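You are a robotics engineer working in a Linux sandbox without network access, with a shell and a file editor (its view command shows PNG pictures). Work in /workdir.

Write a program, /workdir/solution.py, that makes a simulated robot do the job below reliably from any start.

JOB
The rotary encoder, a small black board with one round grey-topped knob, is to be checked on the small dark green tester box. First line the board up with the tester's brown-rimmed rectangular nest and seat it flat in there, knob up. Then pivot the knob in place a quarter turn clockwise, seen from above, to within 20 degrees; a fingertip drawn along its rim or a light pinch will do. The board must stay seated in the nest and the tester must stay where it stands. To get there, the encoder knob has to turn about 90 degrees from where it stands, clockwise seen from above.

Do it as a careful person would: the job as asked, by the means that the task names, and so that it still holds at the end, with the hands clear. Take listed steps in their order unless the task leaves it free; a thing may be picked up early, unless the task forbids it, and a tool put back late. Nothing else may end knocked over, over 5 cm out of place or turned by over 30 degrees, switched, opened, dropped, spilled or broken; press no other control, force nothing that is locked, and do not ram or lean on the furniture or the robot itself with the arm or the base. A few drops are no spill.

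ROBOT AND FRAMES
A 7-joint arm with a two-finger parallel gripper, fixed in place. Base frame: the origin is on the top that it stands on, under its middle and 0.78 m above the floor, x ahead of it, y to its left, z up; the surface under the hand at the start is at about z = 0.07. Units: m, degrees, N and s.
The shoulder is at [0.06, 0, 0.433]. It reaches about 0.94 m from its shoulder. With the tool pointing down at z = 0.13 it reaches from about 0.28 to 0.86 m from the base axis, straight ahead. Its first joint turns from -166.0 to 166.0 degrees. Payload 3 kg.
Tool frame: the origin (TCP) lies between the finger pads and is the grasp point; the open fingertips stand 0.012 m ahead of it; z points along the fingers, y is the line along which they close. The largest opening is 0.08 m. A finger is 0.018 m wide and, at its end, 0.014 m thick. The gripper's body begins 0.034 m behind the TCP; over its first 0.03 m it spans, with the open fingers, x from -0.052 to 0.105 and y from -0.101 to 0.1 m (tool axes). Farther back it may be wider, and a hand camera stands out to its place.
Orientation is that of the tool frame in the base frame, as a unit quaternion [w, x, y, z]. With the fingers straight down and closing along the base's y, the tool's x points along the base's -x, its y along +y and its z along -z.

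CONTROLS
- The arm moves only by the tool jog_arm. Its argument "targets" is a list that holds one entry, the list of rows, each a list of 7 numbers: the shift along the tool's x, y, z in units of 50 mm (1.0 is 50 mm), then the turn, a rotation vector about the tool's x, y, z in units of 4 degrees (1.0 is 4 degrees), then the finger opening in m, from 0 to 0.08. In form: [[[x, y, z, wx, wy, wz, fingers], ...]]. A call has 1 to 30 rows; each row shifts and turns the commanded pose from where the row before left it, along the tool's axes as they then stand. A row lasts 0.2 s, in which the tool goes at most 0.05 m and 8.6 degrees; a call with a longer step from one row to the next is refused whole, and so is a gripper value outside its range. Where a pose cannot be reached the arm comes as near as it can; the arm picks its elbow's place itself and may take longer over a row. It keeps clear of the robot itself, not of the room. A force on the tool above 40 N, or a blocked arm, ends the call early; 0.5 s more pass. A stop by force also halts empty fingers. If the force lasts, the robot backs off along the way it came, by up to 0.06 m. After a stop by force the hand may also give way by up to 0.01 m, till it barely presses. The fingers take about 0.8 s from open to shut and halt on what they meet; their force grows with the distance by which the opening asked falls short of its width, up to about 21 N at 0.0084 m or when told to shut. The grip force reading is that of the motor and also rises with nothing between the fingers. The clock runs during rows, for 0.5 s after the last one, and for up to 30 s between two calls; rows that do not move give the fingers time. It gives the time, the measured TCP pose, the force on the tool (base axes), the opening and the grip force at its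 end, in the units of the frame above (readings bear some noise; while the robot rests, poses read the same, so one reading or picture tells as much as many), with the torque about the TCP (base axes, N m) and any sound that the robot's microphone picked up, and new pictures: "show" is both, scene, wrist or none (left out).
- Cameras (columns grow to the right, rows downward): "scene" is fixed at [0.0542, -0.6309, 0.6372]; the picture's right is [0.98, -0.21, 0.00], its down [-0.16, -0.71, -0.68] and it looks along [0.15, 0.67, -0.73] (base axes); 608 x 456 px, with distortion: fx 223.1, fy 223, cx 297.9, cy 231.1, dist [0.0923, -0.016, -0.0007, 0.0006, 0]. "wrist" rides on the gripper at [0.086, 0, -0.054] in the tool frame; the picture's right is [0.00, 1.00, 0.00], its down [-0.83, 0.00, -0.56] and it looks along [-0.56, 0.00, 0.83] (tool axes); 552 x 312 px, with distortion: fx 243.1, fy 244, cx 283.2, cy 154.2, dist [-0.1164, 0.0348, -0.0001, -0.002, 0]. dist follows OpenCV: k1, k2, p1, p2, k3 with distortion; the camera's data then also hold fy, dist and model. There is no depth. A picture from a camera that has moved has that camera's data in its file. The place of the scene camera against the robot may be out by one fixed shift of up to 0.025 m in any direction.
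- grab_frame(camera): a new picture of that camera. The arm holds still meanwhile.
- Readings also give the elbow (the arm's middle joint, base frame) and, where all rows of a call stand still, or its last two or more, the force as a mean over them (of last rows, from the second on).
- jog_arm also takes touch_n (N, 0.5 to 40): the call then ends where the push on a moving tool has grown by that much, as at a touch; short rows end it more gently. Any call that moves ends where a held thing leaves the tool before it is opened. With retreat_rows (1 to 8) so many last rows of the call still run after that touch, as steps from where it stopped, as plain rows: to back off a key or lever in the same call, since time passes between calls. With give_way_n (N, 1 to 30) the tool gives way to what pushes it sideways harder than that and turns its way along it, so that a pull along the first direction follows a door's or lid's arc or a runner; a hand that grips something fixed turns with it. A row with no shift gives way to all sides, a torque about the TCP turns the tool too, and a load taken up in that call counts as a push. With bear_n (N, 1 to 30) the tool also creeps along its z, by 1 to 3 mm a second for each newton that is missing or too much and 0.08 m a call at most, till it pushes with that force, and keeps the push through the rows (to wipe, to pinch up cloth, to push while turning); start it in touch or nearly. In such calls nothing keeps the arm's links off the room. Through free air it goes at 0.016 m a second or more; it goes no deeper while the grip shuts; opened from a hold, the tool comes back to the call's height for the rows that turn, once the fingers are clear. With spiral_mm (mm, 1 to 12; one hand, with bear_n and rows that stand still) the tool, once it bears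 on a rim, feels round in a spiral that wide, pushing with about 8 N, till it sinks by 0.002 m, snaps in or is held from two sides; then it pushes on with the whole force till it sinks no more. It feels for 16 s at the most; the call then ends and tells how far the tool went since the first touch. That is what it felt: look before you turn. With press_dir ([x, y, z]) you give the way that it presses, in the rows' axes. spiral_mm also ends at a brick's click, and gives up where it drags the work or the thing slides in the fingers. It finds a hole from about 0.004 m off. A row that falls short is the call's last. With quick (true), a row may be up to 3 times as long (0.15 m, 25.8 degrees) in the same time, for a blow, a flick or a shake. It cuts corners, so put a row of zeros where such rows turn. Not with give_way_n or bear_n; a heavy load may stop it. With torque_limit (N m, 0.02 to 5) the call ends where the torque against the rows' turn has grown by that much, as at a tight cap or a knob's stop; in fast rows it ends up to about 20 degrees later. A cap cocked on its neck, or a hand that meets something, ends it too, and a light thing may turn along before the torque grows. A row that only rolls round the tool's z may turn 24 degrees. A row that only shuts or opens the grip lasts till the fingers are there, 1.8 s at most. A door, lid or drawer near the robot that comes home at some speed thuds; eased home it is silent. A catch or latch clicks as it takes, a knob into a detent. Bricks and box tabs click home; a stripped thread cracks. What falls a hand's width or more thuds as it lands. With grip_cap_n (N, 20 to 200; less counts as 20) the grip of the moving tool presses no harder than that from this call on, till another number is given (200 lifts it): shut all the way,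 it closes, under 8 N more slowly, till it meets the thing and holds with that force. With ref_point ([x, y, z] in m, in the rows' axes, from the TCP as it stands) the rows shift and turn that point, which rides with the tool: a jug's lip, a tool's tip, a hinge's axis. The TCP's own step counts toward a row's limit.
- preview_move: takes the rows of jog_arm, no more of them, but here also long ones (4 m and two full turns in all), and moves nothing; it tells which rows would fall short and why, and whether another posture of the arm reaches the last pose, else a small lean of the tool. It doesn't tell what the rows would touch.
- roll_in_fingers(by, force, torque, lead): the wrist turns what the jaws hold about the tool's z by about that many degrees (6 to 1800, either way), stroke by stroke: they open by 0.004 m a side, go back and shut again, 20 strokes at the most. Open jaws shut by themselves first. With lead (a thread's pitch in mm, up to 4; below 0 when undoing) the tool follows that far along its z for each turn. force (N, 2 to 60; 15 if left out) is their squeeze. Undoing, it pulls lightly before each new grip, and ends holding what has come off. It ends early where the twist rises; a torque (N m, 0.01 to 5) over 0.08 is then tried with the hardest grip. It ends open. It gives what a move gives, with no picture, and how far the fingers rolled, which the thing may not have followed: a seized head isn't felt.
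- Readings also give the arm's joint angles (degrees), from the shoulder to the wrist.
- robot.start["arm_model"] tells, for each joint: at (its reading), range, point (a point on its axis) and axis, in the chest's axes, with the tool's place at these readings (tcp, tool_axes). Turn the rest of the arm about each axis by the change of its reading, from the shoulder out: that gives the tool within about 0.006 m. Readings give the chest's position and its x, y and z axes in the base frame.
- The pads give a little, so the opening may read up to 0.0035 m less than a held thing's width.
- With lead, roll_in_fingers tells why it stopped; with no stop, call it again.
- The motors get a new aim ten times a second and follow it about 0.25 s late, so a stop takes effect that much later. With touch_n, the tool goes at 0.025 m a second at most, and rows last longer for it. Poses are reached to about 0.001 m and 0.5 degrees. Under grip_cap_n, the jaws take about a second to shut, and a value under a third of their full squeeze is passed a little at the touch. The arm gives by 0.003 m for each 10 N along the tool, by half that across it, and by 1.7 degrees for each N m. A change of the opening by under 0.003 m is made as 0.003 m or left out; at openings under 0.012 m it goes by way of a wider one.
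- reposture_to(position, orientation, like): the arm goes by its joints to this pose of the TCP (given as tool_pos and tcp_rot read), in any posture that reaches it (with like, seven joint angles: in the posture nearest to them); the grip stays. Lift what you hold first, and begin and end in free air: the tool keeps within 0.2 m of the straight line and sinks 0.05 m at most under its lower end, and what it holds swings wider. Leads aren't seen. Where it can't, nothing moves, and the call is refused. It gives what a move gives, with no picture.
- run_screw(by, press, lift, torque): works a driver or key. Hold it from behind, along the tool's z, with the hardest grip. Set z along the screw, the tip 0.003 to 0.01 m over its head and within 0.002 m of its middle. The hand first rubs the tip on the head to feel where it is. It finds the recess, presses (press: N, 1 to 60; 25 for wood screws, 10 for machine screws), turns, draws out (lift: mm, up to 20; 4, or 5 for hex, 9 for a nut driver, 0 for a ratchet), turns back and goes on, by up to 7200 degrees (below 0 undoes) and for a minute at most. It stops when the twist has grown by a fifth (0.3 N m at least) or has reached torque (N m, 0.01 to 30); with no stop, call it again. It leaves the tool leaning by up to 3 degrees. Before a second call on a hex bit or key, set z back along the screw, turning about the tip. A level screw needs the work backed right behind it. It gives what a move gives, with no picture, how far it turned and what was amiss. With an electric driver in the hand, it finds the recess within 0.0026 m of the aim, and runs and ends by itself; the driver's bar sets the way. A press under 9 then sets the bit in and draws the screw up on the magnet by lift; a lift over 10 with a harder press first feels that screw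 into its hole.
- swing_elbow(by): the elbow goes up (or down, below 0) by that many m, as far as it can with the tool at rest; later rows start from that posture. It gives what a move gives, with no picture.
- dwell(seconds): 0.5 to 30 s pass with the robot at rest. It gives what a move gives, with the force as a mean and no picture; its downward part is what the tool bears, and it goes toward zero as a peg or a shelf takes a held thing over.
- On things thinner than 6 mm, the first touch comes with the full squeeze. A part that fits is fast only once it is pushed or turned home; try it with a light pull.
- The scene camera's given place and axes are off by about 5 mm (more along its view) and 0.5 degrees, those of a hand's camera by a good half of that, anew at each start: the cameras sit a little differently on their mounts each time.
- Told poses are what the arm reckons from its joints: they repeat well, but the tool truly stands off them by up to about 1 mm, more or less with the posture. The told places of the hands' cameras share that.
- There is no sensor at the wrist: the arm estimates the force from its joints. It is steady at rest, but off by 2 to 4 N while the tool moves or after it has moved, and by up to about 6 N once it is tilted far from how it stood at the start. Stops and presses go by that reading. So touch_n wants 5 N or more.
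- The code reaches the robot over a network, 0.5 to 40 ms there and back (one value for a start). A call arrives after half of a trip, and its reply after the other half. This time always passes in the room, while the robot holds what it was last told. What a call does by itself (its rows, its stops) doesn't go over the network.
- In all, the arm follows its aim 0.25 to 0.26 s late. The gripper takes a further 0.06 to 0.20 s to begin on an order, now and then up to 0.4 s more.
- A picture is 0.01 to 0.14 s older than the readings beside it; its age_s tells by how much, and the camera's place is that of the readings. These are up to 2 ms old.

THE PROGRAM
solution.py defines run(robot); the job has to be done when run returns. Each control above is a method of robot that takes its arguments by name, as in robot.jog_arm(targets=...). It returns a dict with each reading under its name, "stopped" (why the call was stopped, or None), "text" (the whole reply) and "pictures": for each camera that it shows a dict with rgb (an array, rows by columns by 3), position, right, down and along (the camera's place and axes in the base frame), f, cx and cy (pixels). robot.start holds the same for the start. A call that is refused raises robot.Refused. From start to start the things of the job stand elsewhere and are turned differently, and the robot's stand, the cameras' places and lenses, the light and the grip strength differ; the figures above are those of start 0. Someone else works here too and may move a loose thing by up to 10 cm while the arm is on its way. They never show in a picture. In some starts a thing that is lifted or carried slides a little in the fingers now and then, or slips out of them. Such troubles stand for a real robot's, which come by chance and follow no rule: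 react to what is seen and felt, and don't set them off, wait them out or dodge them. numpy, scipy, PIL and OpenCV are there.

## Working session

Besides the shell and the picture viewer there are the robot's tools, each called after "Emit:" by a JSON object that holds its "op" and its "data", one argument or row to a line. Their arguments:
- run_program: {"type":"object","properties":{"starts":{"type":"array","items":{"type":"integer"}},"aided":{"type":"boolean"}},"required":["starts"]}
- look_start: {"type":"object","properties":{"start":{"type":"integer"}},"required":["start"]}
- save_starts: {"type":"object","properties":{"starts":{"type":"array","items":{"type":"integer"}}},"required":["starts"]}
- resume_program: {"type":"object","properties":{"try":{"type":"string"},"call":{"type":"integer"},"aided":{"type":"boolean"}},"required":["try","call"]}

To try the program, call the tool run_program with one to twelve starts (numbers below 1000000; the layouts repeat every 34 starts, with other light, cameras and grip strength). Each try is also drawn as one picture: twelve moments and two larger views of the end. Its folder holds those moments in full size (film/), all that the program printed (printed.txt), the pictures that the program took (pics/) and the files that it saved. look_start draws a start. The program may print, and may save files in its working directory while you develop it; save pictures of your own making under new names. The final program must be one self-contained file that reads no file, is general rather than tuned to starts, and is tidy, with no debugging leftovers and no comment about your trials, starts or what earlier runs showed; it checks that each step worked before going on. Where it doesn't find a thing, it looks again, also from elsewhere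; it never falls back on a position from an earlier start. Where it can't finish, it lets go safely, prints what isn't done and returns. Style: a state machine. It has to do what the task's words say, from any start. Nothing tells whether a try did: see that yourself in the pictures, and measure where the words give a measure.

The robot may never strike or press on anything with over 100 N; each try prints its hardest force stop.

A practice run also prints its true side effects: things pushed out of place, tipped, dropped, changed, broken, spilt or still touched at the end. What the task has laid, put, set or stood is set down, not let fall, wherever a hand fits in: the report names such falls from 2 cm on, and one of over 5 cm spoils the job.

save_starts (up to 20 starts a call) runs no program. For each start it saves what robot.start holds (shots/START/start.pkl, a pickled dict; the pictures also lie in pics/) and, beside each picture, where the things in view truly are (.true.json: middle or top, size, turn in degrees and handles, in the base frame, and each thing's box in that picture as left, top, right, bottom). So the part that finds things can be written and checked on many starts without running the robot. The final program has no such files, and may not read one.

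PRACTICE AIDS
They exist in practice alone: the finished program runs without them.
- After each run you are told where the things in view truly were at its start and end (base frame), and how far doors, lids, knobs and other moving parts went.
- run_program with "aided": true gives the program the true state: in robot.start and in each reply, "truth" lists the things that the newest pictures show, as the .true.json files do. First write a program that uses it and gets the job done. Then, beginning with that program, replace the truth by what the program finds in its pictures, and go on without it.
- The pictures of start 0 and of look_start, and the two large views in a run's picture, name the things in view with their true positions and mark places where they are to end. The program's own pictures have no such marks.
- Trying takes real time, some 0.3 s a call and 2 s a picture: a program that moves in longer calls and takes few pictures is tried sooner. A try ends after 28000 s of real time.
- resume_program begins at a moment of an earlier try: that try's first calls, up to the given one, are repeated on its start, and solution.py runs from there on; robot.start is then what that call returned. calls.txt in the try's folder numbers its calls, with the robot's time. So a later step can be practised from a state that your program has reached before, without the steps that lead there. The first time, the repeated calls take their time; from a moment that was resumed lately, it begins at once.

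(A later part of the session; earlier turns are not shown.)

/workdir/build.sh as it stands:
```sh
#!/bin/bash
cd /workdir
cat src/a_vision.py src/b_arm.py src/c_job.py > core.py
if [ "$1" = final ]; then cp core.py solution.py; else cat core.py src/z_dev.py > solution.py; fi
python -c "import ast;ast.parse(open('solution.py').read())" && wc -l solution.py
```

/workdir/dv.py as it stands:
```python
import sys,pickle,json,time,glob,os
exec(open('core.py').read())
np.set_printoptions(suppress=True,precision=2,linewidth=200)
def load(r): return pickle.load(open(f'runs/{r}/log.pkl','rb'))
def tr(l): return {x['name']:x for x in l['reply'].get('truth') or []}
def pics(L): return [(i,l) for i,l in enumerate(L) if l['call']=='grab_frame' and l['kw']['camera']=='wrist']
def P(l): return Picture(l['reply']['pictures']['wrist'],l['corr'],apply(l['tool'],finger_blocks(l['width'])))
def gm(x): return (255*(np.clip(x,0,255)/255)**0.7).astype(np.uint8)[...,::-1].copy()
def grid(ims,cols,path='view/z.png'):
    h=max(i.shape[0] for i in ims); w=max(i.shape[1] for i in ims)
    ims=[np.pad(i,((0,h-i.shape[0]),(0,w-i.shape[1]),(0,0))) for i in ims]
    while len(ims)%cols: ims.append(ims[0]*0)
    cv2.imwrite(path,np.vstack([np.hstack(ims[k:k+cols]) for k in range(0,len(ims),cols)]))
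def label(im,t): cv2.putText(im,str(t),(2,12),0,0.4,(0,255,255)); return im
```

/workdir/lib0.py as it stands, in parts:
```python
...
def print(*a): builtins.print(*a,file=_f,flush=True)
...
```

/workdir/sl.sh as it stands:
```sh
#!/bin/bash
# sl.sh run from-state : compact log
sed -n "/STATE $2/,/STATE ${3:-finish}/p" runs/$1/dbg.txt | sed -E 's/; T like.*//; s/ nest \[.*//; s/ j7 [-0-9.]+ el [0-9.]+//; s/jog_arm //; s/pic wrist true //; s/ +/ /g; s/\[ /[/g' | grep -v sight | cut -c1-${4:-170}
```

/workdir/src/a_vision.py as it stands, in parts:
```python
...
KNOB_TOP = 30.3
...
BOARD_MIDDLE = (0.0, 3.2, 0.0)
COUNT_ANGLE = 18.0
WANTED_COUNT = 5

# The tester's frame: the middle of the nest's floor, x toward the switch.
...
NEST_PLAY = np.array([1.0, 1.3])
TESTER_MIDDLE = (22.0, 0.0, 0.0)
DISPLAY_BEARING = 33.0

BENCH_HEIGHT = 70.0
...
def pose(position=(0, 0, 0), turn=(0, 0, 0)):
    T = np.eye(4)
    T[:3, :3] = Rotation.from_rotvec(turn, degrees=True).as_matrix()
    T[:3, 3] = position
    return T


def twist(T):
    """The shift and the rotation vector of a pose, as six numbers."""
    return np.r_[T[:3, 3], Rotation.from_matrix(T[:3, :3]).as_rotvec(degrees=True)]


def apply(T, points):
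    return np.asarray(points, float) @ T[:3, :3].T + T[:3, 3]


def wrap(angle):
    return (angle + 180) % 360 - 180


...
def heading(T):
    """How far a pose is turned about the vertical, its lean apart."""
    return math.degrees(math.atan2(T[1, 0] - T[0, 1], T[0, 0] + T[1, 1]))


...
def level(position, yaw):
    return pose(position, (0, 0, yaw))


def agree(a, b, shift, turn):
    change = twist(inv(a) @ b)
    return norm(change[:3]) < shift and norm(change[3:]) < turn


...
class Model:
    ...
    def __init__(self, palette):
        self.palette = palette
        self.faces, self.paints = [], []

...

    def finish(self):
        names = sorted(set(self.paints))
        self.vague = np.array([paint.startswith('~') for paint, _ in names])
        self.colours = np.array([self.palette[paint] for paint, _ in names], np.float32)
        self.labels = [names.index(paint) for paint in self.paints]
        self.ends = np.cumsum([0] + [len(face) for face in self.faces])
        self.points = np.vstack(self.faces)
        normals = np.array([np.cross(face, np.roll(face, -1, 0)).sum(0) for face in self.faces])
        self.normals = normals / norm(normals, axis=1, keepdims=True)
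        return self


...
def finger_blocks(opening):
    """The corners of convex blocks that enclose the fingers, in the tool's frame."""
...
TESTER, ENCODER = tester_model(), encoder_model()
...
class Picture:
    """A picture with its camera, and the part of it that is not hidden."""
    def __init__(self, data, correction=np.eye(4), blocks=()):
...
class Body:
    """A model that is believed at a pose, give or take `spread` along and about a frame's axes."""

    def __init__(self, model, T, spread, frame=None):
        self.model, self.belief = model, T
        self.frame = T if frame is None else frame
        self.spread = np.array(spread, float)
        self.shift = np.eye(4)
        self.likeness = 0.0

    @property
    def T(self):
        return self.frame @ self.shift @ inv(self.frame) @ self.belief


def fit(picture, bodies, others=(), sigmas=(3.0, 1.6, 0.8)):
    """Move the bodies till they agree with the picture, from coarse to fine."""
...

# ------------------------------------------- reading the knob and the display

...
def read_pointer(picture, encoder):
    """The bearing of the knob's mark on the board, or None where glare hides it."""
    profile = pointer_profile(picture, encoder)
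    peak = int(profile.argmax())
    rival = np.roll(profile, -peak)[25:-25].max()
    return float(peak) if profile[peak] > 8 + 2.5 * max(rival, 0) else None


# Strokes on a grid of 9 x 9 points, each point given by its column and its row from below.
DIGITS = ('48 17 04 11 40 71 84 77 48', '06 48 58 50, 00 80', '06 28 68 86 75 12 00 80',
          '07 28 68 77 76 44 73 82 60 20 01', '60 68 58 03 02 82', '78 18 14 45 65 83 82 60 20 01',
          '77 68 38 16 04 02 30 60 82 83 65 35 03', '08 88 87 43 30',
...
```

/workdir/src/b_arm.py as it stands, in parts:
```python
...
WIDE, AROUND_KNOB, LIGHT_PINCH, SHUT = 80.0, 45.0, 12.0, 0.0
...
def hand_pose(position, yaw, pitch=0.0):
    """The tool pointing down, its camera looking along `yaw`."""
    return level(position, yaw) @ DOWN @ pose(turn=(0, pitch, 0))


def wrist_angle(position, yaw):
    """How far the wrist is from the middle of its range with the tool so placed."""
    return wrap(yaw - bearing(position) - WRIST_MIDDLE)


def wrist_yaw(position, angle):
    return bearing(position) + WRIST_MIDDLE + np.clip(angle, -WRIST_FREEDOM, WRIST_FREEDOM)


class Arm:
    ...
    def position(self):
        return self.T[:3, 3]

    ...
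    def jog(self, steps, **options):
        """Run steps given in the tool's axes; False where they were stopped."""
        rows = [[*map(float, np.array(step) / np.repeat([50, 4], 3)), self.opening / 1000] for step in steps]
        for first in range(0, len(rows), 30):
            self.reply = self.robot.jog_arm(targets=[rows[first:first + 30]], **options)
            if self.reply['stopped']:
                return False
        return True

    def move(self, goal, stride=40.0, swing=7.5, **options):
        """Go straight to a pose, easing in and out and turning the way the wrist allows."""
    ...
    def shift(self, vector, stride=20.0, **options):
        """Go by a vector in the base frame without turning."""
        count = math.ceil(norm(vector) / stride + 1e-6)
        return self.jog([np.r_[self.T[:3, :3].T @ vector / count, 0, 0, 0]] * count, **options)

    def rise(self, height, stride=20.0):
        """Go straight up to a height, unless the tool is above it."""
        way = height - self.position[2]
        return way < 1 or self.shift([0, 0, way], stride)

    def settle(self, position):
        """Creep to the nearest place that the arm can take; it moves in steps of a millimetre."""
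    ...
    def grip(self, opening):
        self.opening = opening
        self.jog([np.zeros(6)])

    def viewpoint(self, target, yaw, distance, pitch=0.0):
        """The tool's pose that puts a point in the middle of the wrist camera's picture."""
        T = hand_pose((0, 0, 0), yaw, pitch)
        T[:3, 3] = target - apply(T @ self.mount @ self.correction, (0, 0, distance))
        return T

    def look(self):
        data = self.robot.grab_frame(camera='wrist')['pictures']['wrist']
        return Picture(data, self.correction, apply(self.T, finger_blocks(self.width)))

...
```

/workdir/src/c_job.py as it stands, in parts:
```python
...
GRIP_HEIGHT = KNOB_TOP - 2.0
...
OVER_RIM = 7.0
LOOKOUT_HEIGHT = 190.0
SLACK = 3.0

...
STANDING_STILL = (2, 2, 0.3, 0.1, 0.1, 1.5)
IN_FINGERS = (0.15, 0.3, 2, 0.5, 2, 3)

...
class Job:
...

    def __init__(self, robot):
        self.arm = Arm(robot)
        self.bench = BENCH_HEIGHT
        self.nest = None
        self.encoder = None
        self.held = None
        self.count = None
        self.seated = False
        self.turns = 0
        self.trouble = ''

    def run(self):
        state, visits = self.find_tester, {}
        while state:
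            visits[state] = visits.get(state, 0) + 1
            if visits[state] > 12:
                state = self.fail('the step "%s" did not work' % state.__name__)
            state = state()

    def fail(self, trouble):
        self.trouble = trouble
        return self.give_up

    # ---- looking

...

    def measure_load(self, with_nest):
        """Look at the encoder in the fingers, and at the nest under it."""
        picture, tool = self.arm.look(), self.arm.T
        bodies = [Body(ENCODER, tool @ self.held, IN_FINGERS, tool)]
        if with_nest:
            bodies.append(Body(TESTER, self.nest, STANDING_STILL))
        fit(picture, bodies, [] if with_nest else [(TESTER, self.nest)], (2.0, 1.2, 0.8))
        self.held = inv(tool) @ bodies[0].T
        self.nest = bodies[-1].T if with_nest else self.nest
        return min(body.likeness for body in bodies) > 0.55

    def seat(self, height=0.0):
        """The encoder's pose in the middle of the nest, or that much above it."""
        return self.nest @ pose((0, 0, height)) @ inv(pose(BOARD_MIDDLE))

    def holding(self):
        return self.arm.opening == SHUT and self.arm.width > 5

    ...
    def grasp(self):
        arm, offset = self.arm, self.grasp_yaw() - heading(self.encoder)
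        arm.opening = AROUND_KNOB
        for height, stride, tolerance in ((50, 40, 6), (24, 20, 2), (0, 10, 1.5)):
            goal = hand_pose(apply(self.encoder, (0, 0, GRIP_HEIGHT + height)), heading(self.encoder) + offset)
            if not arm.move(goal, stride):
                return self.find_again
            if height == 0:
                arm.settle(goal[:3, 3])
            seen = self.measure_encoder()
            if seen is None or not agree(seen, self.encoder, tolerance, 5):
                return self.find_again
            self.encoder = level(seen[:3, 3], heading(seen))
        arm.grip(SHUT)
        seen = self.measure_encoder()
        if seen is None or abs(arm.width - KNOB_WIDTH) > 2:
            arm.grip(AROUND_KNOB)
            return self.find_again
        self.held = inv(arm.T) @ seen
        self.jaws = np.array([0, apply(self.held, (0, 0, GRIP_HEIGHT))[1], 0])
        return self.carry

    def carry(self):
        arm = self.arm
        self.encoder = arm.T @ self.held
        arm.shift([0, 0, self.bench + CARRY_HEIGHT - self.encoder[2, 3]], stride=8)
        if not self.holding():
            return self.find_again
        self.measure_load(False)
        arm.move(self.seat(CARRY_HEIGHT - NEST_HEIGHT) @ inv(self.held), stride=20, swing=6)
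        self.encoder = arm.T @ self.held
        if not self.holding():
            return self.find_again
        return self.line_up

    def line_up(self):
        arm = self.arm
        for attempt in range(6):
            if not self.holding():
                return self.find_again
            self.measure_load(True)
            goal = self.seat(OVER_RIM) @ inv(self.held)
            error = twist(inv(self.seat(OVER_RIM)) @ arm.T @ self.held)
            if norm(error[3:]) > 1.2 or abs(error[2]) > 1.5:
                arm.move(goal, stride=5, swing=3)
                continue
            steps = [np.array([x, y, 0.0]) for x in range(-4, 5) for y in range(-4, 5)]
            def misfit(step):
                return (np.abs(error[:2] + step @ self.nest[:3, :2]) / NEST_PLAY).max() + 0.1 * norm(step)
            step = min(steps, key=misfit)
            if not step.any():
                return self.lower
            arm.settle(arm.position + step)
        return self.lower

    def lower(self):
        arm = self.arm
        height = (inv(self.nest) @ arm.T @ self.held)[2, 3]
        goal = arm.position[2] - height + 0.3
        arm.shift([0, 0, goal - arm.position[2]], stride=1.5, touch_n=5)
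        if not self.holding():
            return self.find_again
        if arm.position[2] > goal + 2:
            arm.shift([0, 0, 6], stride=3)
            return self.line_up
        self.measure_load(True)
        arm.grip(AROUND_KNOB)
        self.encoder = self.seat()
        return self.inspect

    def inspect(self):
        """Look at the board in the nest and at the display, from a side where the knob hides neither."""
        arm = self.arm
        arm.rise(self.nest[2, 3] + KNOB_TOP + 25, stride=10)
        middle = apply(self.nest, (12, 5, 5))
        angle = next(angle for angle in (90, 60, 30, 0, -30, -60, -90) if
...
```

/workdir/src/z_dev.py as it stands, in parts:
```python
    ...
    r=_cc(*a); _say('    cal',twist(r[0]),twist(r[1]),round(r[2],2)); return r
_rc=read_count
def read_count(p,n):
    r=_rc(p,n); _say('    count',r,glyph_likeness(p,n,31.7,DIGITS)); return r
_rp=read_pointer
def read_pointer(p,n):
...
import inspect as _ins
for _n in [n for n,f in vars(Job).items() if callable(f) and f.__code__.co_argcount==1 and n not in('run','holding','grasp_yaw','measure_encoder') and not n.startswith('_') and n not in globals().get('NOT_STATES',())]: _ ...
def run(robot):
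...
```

```bash
cd /workdir && cat > d8.py <<'E'
exec(open('dv.py').read())
for r in sys.argv[1:]:
  L=load(r); A=[];B=[];Rs=[]
  for i,l in pics(L):
    pic=P(l); T=l['tool']
    A.append(np.c_[T[:3,:3],np.eye(3)]); B.append(pic.told[:3,3]-T[:3,3]); Rs.append(twist(inv(T)@pic.told)[3:])
  v=np.linalg.lstsq(np.vstack(A+[np.c_[np.zeros((3,3)),np.diag([.1,.1,1])]]),np.r_[np.ravel(B),0,0,0],rcond=None)[0]
  mount=pose(v[:3],np.mean(Rs,0)); print(r)
  for i,l in pics(L):
    if l['width']>20 or l['width']<5 or l['state']=='turn': continue
    tool=P(l).told@inv(mount); pic=Picture(l['reply']['pictures']['wrist'],l['corr'],apply(tool,finger_blocks(l['width'])))
    if l['state']=='grasp':
        b=Body(ENCODER,level([*l['encoder'][:2,3],l['bench']],heading(l['encoder'])),(5,5,.3,.3,.3,8)); fit(pic,[b],[(TESTER,l['nest'])]); held=inv(tool)@b.T
        print('  grip',i,apply(held,(0,0,28.3)),'z',b.T[2,3]-l['bench']); continue
    out=[]
    for sp in((.3,.2,2,.3,2,2),(3,1,4,2,8,8)):
        bs=[Body(ENCODER,tool@held,sp,tool)]; oth=[(TESTER,l['nest'])]
        if l['state']!='carry': bs.append(Body(TESTER,l['nest'],(2,2,.3,.1,.1,1.5))); oth=[]
        fit(pic,bs,oth,(2.,1.2,.8)); out.append(twist(bs[0].shift).round(1))
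    e=tr(l).get('rotary encoder',{})
    print('   ',i,l['state'][:5],*out,round(bs[0].likeness,2),e.get('tilt'))
E
python d8.py 007_start{0,3} 008_start{2,6,8,11,12,13,14}; python - <<'E'
import json,glob,collections
c=collections.Counter()
for f in glob.glob('/workdir/shots/*/pics/*scene.true.json')+glob.glob('/workdir/shots/*/*scene*.true.json'):
    d=json.load(open(f)); d=d if isinstance(d,list) else d.get('things',d)
    for t in d: c[t['name']]+=1
print(c)
E
```

```text
007_start0
  grip 31 [ 0.98 -0.05  0.3 ] z 0.16829201748647904
    33 carry [-0.5 -0.  -0.2 -0.  -1.1  0.3] [-1.8 -0.   0.6  0.1 -0.6  0.3] 0.85 0
    35 line_ [ 0.  -0.1 -0.4 -0.2  1.2  0.5] [ 0.3 -0.3 -0.6 -1.   1.  -0.2] 0.79 1
    37 line_ [-0.1 -0.  -0.3 -0.   1.4  0.2] [-0.3 -0.1 -0.1 -0.3  1.7 -0.1] 0.75 1
    39 lower [-0.2 -0.  -0.6 -0.1 -1.2  1.2] [-1.6 -0.2  0.5 -1.  -0.6  0.2] 0.81 1
007_start3
  grip 34 [-0.57  0.08  0.88] z 0.2010198043925442
    36 carry [-0.1 -0.1  0.  -0.1  0.3  0. ] [-0.4 -0.3  0.2 -0.6  0.4 -0.2] 0.81 0
    38 line_ [ 0.1 -0.1 -0.1 -0.   0.1  0.2] [ 0.2 -0.1 -0.2 -0.1 -0.1  0.2] 0.86 2
    40 line_ [ 0.  -0.  -0.1  0.   0.3  0.3] [ 0.2 -0.1 -0.2 -0.2  0.1  0.2] 0.85 1
    42 line_ [ 0.1 -0.  -0.2  0.1  0.1  0.2] [ 0.2  0.  -0.3  0.2  0.1  0.3] 0.86 1
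    44 line_ [ 0.1 -0.  -0.1  0.1  0.1  0.3] [ 0.2 -0.  -0.2  0.2  0.   0.4] 0.86 1
    46 lower [-0.1 -0.   0.  -0.1 -0.1  0.7] [-0.5 -0.2  0.3 -0.5  0.1  0.7] 0.86 1
008_start2
  grip 35 [-2.82  0.27  0.64] z 0.13023920326713778
    37 carry [-0.1  0.   0.1  0.1  0.4  0.1] [-0.9  0.   0.6  0.2  0.6  0.4] 0.79 0
  grip 51 [-1.3   0.    0.35] z 0.3631078961941512
    53 carry [-0.   0.  -0.  -0.2  0.3  0.6] [-0.1 -0.  -0.  -0.3  0.3  0.5] 0.83 0
    55 line_ [-0.2  0.   0.1 -0.1 -0.2 -0.1] [-0.8 -0.6  0.6 -1.6  0.1 -1.5] 0.83 0
    57 line_ [-0.2 -0.   0.1 -0.1 -0.2  0. ] [-0.7 -0.7  0.5 -1.7  0.1 -1.4] 0.85 2
    59 line_ [-0.2  0.   0.1 -0.1 -0.1 -0. ] [-0.6 -0.7  0.5 -1.8 -0.1 -1.5] 0.85 2
    61 line_ [-0.1  0.   0.1 -0.1 -0.2 -0.1] [-0.4 -1.1  0.5 -2.6 -0.4 -2.2] 0.85 2
    63 line_ [-0.2 -0.   0.1 -0.1 -0.2  0.1] [-0.6 -1.   0.6 -2.3 -0.1 -1.8] 0.85 2
    66 line_ [-0.1 -0.   0.1 -0.1 -0.4 -1.3] [-0.5 -1.   0.5 -2.5 -0.4 -3.4] 0.85 2
    68 line_ [-0.2  0.   0.1 -0.2 -0.3 -0.9] [-0.7 -0.7  0.5 -2.  -0.2 -2.6] 0.85 3
    70 line_ [-0.2  0.   0.1 -0.1 -0.2 -1. ] [-0.4 -0.7  0.4 -1.8 -0.3 -2.8] 0.85 3
    72 lower [ 0.1  0.  -0.4 -0.1 -0.1 -1.9] [ 0.7 -0.5 -0.7 -1.3 -0.6 -2.9] 0.85 3
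008_start6
  grip 27 [-1.92  0.23  0.39] z -0.0558164660636038
    29 carry [ 0.   0.  -0.   0.   0.2  0.8] [ 0.   0.  -0.   0.1  0.3  1. ] 0.85 0
    31 line_ [-0.3 -0.   0.2 -0.1 -0.1  0.6] [-0.8 -0.2  0.5 -0.5  0.4  0.2] 0.8 0
    33 line_ [-0.2 -0.   0.2 -0.1 -0.1  0.2] [-0.4 -0.2  0.3 -0.3  0.1 -0.1] 0.84 3
    35 line_ [-0.3 -0.   0.3 -0.1 -0.1  0.5] [-0.7 -0.2  0.5 -0.6  0.3  0.2] 0.83 3
    37 line_ [-0.2  0.   0.2 -0.1 -0.1  0.3] [-0.5 -0.2  0.4 -0.6  0.2 -0.2] 0.83 3
    39 line_ [-0.3 -0.   0.2 -0.1 -0.1  0.4] [-0.7 -0.1  0.5 -0.4  0.4  0.1] 0.83 2
    42 line_ [-0.3  0.   0.3 -0.1 -0.1 -0.8] [-0.6 -0.2  0.5 -0.6  0.3 -1.4] 0.83 2
    44 line_ [-0.2 -0.   0.2 -0.1 -0.3 -0.6] [-0.4 -0.2  0.3 -0.3 -0.  -0.7] 0.83 1
    47 line_ [-0.2 -0.   0.2 -0.1 -0.1 -1. ] [-0.5 -0.2  0.4 -0.7  0.1 -1.4] 0.83 1
    49 line_ [-0.1 -0.   0.2 -0.1 -0.2 -0.6] [-0.3 -0.2  0.3 -0.6 -0.  -1. ] 0.84 1
    51 lower [-0.1  0.   0.  -0.2 -0.4  0.7] [-0.2 -0.4  0.1 -1.4 -0.4 -0.7] 0.82 1
008_start8
  grip 32 [-1.38  0.31  0.88] z 0.07852738425141581
    34 carry [-0.  -0.1  0.   0.   0.2 -0. ] [-0.1 -0.2  0.1 -0.3  0.1 -0.1] 0.82 0
    36 line_ [ 0.  -0.1  0.   0.1  0.   0.4] [ 0.1 -0.  -0.   0.2 -0.   0.6] 0.83 1
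    38 line_ [ 0.1 -0.  -0.   0.1  0.2  0.3] [ 0.3  0.1 -0.2  0.2 -0.   0.4] 0.84 0
    40 lower [-0.3 -0.   0.2 -0.1 -0.1  0.5] [-0.9 -0.1  0.6 -0.2  0.3  0.6] 0.84 0
008_start11
  grip 32 [1.29 0.22 0.12] z 0.21491745474294532
    34 carry [-0.   0.  -0.   0.1 -0.1  0.3] [-0.2  0.1  0.1  0.1 -0.   0.6] 0.82 0
    36 line_ [-0.3 -0.   0.3 -0.2 -0.4  0.4] [-0.6 -0.1  0.5 -0.5 -0.2  0.1] 0.84 1
    38 line_ [-0.2 -0.   0.2 -0.1 -0.2  0.2] [-0.5 -0.1  0.4 -0.3 -0.1 -0. ] 0.87 1
    40 lower [ 0.1  0.1 -0.1 -0.2 -0.6 -0. ] [ 0.4 -0.1 -0.3 -0.5 -0.6 -0.3] 0.9 1
008_start12
  grip 29 [-1.16 -0.05  0.87] z 0.2054855020311237
    31 carry [-0.1 -0.   0.  -0.1 -0.1  0.6] [-0.1 -0.1  0.  -0.2 -0.1  0.5] 0.87 0
  grip 47 [-0.6  -0.04  0.74] z 0.09211650450100706
    49 carry [ 0.2 -0.  -0.1  0.  -0.4 -0.3] [ 0.3 -0.1 -0.2 -0.1 -0.4 -0.5] 0.83 0
    51 line_ [-0.  -0.1  0.1  0.   0.2 -0.4] [-0.  -0.3  0.1 -0.3  0.2 -0.7] 0.84 2
    53 line_ [ 0.1 -0.1 -0.  -0.1  0.  -0.1] [ 0.2 -0.3 -0.1 -0.5  0.  -0.6] 0.86 2
    55 lower [ 0.2 -0.  -0.1 -0.1 -0.   0.1] [ 1.  -0.3 -0.7 -0.7 -0.2 -0.1] 0.86 2
008_start13
  grip 45 [-0.85 -0.12  1.16] z -0.27978422750152276
    47 carry [-0.  -0.   0.  -0.  -0.2  0.1] [-0.1 -0.1  0.1 -0.2 -0.1  0.1] 0.85 0
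    49 line_ [ 0.1 -0.1 -0.1 -0.1  0.2  0.4] [ 0.2 -0.3 -0.2 -0.6  0.2 -0.1] 0.85 0
    51 line_ [ 0.1 -0.1 -0.1 -0.1  0.2  0.5] [ 0.3 -0.3 -0.2 -0.6  0.1 -0. ] 0.86 0
    53 line_ [ 0.1 -0.1 -0.1 -0.1  0.2  0.6] [ 0.2 -0.3 -0.2 -0.5  0.1  0.2] 0.86 0
    55 lower [ 0.1 -0.  -0.2 -0.1 -0.4  0.8] [ 1.1 -0.3 -0.9 -0.8 -0.7  0.7] 0.87 0
008_start14
  grip 27 [-0.06  0.06  0.15] z 0.13678406576909197
    29 carry [-0.1 -0.   0.  -0.   0.1  0.1] [-0.1 -0.   0.1 -0.   0.1  0.1] 0.79 0
    31 line_ [-0.2 -0.   0.2 -0.1 -0.4 -0.1] [-0.3 -0.2  0.3 -0.5 -0.4 -0.3] 0.84 0
    33 line_ [-0.1 -0.1  0.2 -0.1 -0.3 -0.1] [-0.1 -0.2  0.2 -0.4 -0.3 -0.4] 0.85 1
    35 lower [ 0.1  0.  -0.1 -0.1 -0.7  0.4] [ 0.7 -0.1 -0.5 -0.4 -1.1  0.4] 0.89 1
Counter({'rotary encoder': 34, 'encoder nest': 34, 'encoder knob': 34, 'tare button': 17, 'display module': 17, 'parts scale': 16, 'encoder tester': 14, 'controller board': 14, 'encoder tester switch': 12, 'hot plate switch': 11, 'positioning drawer': 11, 'reflow hot plate': 10, 'charger board': 10, 'displays drawer': 9, 'motion sensor board': 8, 'relay module': 8, 'small prototyping board': 7, 'blank boards drawer': 7, 'grey fan rotor': 7, 'chargers drawer': 6, 'controllers drawer': 6, 'capacitor': 5, 'pasted circuit board': 5, 'positioning module': 4, 'capacitors drawer': 4, 'meter dial': 3, 'spares drawer': 2, 'probe lead': 2, 'grey fan switch': 1, 'relays drawer': 1, 'multimeter': 1})
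```

```bash
cd /workdir && python - <<'E'
import json,glob,numpy as np
for s in range(34):
    th={}
    for f in glob.glob(f'shots/{s}/**/*.true.json',recursive=True):
        d=json.load(open(f)); d=d if isinstance(d,list) else d.get('things',d)
        for t in d: th[t['name']]=t
    c=lambda t: np.array(t.get('centre') or t.get('top') or t.get('handle'))*1000
    e,n=c(th['rotary encoder']),c(th['encoder nest'])
    o=[]
    for k,t in th.items():
        if 'encoder' in k: continue
        try: p=c(t)
        except Exception: continue
        u=np.clip((p-e)[:2]@(n-e)[:2]/((n-e)[:2]@(n-e)[:2]),0,1); d=np.linalg.norm((e+u*(n-e)-p)[:2]); o.append((round(d),k,int(p[2])))
    print(s,e[:2].astype(int),n[:2].astype(int),'d',round(np.linalg.norm((e-n)[:2])),sorted(o)[:2])
E
```

```text
0 [ 167 -462] [ 349 -462] d 182 [(232, 'hot plate switch', 97), (300, 'reflow hot plate', 104)]
1 [ 232 -490] [ 345 -529] d 120 [(490, 'positioning module', 360), (495, 'display module', 293)]
2 [ 280 -677] [ 345 -599] d 102 [(277, 'tare button', 89), (320, 'parts scale', 80)]
3 [ 407 -174] [635  20] d 299 []
4 [ 288 -625] [ 425 -590] d 141 [(274, 'tare button', 89), (283, 'hot plate switch', 97)]
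5 [ 143 -506] [ 331 -515] d 188 [(227, 'hot plate switch', 97), (253, 'tare button', 89)]
6 [ 223 -536] [ 340 -605] d 136 [(188, 'tare button', 89), (238, 'parts scale', 80)]
7 [ 196 -623] [ 336 -520] d 174 []
8 [ 244 -699] [ 345 -599] d 142 [(472, 'grey fan rotor', 170), (494, 'display module', 293)]
9 [ 223 -611] [ 354 -538] d 150 []
10 [ 111 -627] [ 357 -659] d 248 []
11 [ 105 -642] [ 323 -693] d 224 [(228, 'tare button', 89), (277, 'parts scale', 80)]
12 [  25 -456] [ 320 -503] d 299 [(481, 'motion sensor board', 297), (488, 'display module', 293)]
13 [ 285 -573] [ 352 -593] d 70 [(240, 'tare button', 89), (287, 'hot plate switch', 97)]
14 [ 242 -588] [ 386 -559] d 147 [(272, 'tare button', 89), (288, 'hot plate switch', 97)]
15 [ 156 -500] [ 325 -508] d 169 [(252, 'tare button', 89), (301, 'parts scale', 80)]
16 [ 305 -527] [ 395 -549] d 93 [(235, 'tare button', 89), (259, 'probe lead', 80)]
17 [ 216 -592] [ 358 -471] d 187 []
18 [  46 -475] [ 316 -499] d 271 []
19 [ 189 -478] [ 342 -603] d 198 [(141, 'tare button', 89), (190, 'parts scale', 80)]
20 [ 201 -455] [ 327 -547] d 156 []
21 [ 249 -710] [ 330 -514] d 212 [(277, 'tare button', 89)]
22 [ 220 -490] [ 362 -475] d 143 [(266, 'tare button', 89), (314, 'parts scale', 80)]
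23 [ 230 -634] [ 322 -694] d 110 [(198, 'tare button', 89), (247, 'parts scale', 80)]
24 [ 205 -502] [ 325 -508] d 120 [(464, 'grey fan rotor', 170), (481, 'motion sensor board', 297)]
25 [ 244 -489] [ 337 -537] d 105 []
26 [ 259 -593] [ 340 -453] d 162 []
27 [ 131 -523] [ 369 -481] d 242 [(226, 'hot plate switch', 97), (298, 'reflow hot plate', 104)]
28 [ 313 -639] [ 349 -532] d 113 [(277, 'tare button', 89), (320, 'parts scale', 80)]
29 [ 166 -459] [ 329 -513] d 172 [(213, 'tare button', 89)]
30 [  84 -465] [ 357 -541] d 283 [(224, 'hot plate switch', 97), (270, 'parts scale', 80)]
31 [ 208 -536] [ 418 -602] d 220 [(215, 'tare button', 89)]
32 [ 284 -665] [ 349 -595] d 96 [(534, 'relay module', 365), (549, 'display module', 293)]
33 [  69 -408] [ 339 -452] d 274 [(228, 'hot plate switch', 97), (238, 'tare button', 89)]
```

View /workdir/start0/pics/000_scene.png

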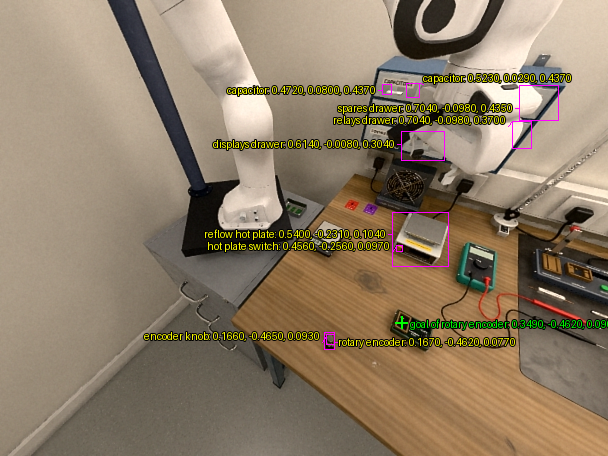

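```bash
cd /workdir && mkdir -p old && cp -r src old/src_v1 && python - <<'E'
import re
p='src/b_arm.py'; s=open(p).read()
a=s.index("    def __init__(self, robot):"); b=s.index("    @property\n    def position")
s=s[:a]+'''    def __init__(self, robot):
        self.robot = robot
        self.offset, self.sights = np.zeros(3), []
        self.correction = np.eye(4)
        self.read(robot.start)
        self.register(robot.start['pictures']['wrist'])
        self.opening = min(self.width, WIDE)

    def read(self, reply):
        turn = Rotation.from_quat(np.roll(reply['tcp_rot'], -1)).as_rotvec(degrees=True)
        self.reading = pose(np.array(reply['tool_pos']) * 1000, turn)
        self.T = pose(self.offset) @ self.reading
        self.width = reply['gripper_width'] * 1000

    def register(self, data):
        """The tool's readings stand off the camera's by a small fixed shift: go by the camera's."""
        self.sights.append((self.reading, Picture(data).told))
        terms = [np.c_[tool[:3, :3], np.eye(3)] for tool, _ in self.sights] + [np.diag([0, 0, 0, 0.1, 0.1, 1])]
        gaps = [camera[:3, 3] - tool[:3, 3] for tool, camera in self.sights] + [np.zeros(6)]
        lever, self.offset = np.split(np.linalg.lstsq(np.vstack(terms), np.concatenate(gaps), rcond=None)[0], 2)
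        self.mount = pose(lever, np.mean([twist(inv(tool) @ camera)[3:] for tool, camera in self.sights], 0))
        self.T = self.sights[-1][1] @ inv(self.mount)

'''+s[b:]
s=s.replace('''    @property
    def width(self):
        return self.reply['gripper_width'] * 1000

''','')
s=s.replace('''            self.reply = self.robot.jog_arm(targets=[rows[first:first + 30]], **options)
            if self.reply['stopped']:''','''            reply = self.robot.jog_arm(targets=[rows[first:first + 30]], **options)
            self.read(reply)
            if reply['stopped']:''')
s=s.replace('''        return Picture(data, self.correction, apply(self.T''','''        self.register(data)
        return Picture(data, self.correction, apply(self.T''')
open(p,'w').write(s)

p='src/a_vision.py'; s=open(p).read()
s=s[:s.index("\n\n# Strokes on a grid")]
s=s.replace("# ------------------------------------------- reading the knob and the display","# -------------------------------------------------------- reading the knob")
s=s.replace("COUNT_ANGLE = 18.0\nWANTED_COUNT = 5\n","").replace("DISPLAY_BEARING = 33.0\n","")
open(p,'w').write(s)

p='src/z_dev.py'; s=open(p).read()
a=s.index("_rc=read_count"); b=s.index("_rp=read_pointer"); s=s[:a]+s[b:]
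s=s.replace("'holding','grasp_yaw','measure_encoder'","'holding','grasp_yaw','measure_encoder','measure_load'")
open(p,'w').write(s)

p='src/c_job.py'; s=open(p).read()
s=s.replace("IN_FINGERS = (0.15, 0.3, 2, 0.5, 2, 3)","IN_FINGERS = (0.3, 0.2, 2, 0.3, 2, 2)")
s=s.replace("SLACK = 3.0","QUARTER_TURN = 90.0")
s=s.replace('''        self.count = None
        self.seated = False
        self.turns = 0
''','''        self.first_mark = None
        self.turned = 0.0
''')
a=s.index("    def measure_load"); b=s.index("    def seat(")
s=s[:a]+'''    def measure_load(self):
        """Look at the encoder in the fingers and at the nest; a slide in the fingers is followed."""
        picture, tool = self.arm.look(), self.arm.T
        for _ in range(3):
            board = Body(ENCODER, tool @ self.held, IN_FINGERS, tool)
            tester = Body(TESTER, self.nest, STANDING_STILL)
            fit(picture, [board, tester], sigmas=(2.0, 1.2, 0.8))
            if agree(board.T, board.belief, 1.0, 2.5):
                break
            self.held = inv(tool) @ board.T
        self.encoder, self.nest = board.T, tester.T
        return min(board.likeness, tester.likeness) > 0.55

'''+s[b:]
s=s.replace('''        self.jaws = np.array([0, apply(self.held, (0, 0, GRIP_HEIGHT))[1], 0])
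''','')
s=s.replace('''        self.measure_load(False)
''','')
a=s.index("    def line_up"); b=s.index("    def finish")
s=s[:a]+'''    def line_up(self):
        arm = self.arm
        for _ in range(6):
            if not self.holding():
                return self.find_again
            self.measure_load()
            error = twist(inv(self.seat(OVER_RIM)) @ self.encoder)
            if norm(error[3:]) > 1.8 or abs(error[2]) > 1.5:
                goal = self.seat(OVER_RIM) @ inv(self.encoder) @ arm.T
                arm.move(goal, stride=5, swing=3)
                continue

            def misfit(step):
                return (np.abs(error[:2] + step @ self.nest[:3, :2]) / NEST_PLAY).max() + 0.1 * norm(step)

            step = min((np.array([x, y, 0.0]) for x in range(-4, 5) for y in range(-4, 5)), key=misfit)
            if not step.any():
                break
            arm.settle(arm.position + step)
        return self.lower

    def lower(self):
        arm = self.arm
        height = (inv(self.nest) @ self.encoder)[2, 3]
        goal = arm.position[2] - height + 0.8
        arm.shift([0, 0, goal - arm.position[2]], stride=1.5, touch_n=5)
        if not self.holding():
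            return self.find_again
        if arm.position[2] > goal + 1.7:
            arm.shift([0, 0, 5], stride=3)
            return self.line_up
        self.measure_load()
        arm.grip(AROUND_KNOB)
        self.encoder = self.seat()
        return self.inspect

    def inspect(self):
        """Look at the board in the nest and read how far the mark on the knob has come round."""
        arm = self.arm
        arm.rise(self.nest[2, 3] + KNOB_TOP + 25, stride=10)
        middle = apply(self.nest, (5, 0, 10))
        arm.opening = WIDE
        for angle in (wrist_angle(middle, arm.yaw), 90, 0, -90):
            arm.move(arm.viewpoint(middle, wrist_yaw(middle, angle), 135))
            picture = arm.look()
            board, tester = Body(ENCODER, self.seat(), (2, 2, 2, 4, 4, 4)), Body(TESTER, self.nest, STANDING_STILL)
            fit(picture, [board, tester])
            self.nest, self.encoder = tester.T, board.T
            if board.likeness < 0.65 or not agree(board.T, self.seat(), 2.5, 6):
                return self.fail('the board is not seated')
            mark = read_pointer(picture, self.encoder)
            if mark is not None:
                if self.first_mark is None:
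                    self.first_mark = mark + self.turned
                self.turned = wrap(self.first_mark - mark)
                break
        return self.finish if abs(self.turned - QUARTER_TURN) < 10 else self.turn

    def turn(self):
        arm = self.arm
        angle = QUARTER_TURN - self.turned
        knob = apply(self.encoder, (0, 0, GRIP_HEIGHT))
        yaw = wrist_yaw(knob, angle / 2)
        arm.opening = AROUND_KNOB
        arm.move(hand_pose(knob + (0, 0, 25), yaw))
        arm.move(hand_pose(knob, yaw), stride=10)
        picture = arm.look()
        board, tester = Body(ENCODER, self.encoder, STANDING_STILL), Body(TESTER, self.nest, STANDING_STILL)
        fit(picture, [board, tester])
        arm.settle(apply(board.T, (0, 0, GRIP_HEIGHT)))
        arm.grip(LIGHT_PINCH)
        arm.look()
        rows = math.ceil(abs(angle) / 4)
        arm.jog([(0, 0, 0, 0, 0, angle / rows)] * rows)
        arm.look()
        self.turned += wrap(yaw - arm.yaw)
        arm.grip(AROUND_KNOB)
        return self.inspect

'''+s[b:]
open(p,'w').write(s)
E
sed -i 's/s\/; T like.\*\/\/; /s\/ shift [^;]*;\/;\/g; /' sl.sh; cat sl.sh; ./build.sh
```

```text
#!/bin/bash
# sl.sh run from-state : compact log
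sed -n "/STATE $2/,/STATE ${3:-finish}/p" runs/$1/dbg.txt | sed -E 's/ shift [^;]*;/;/g; s/ nest \[.*//; s/ j7 [-0-9.]+ el [0-9.]+//; s/jog_arm //; s/pic wrist true //; s/ +/ /g; s/\[ /[/g' | grep -v sight | cut -c1-${4:-170}
1006 solution.py
```

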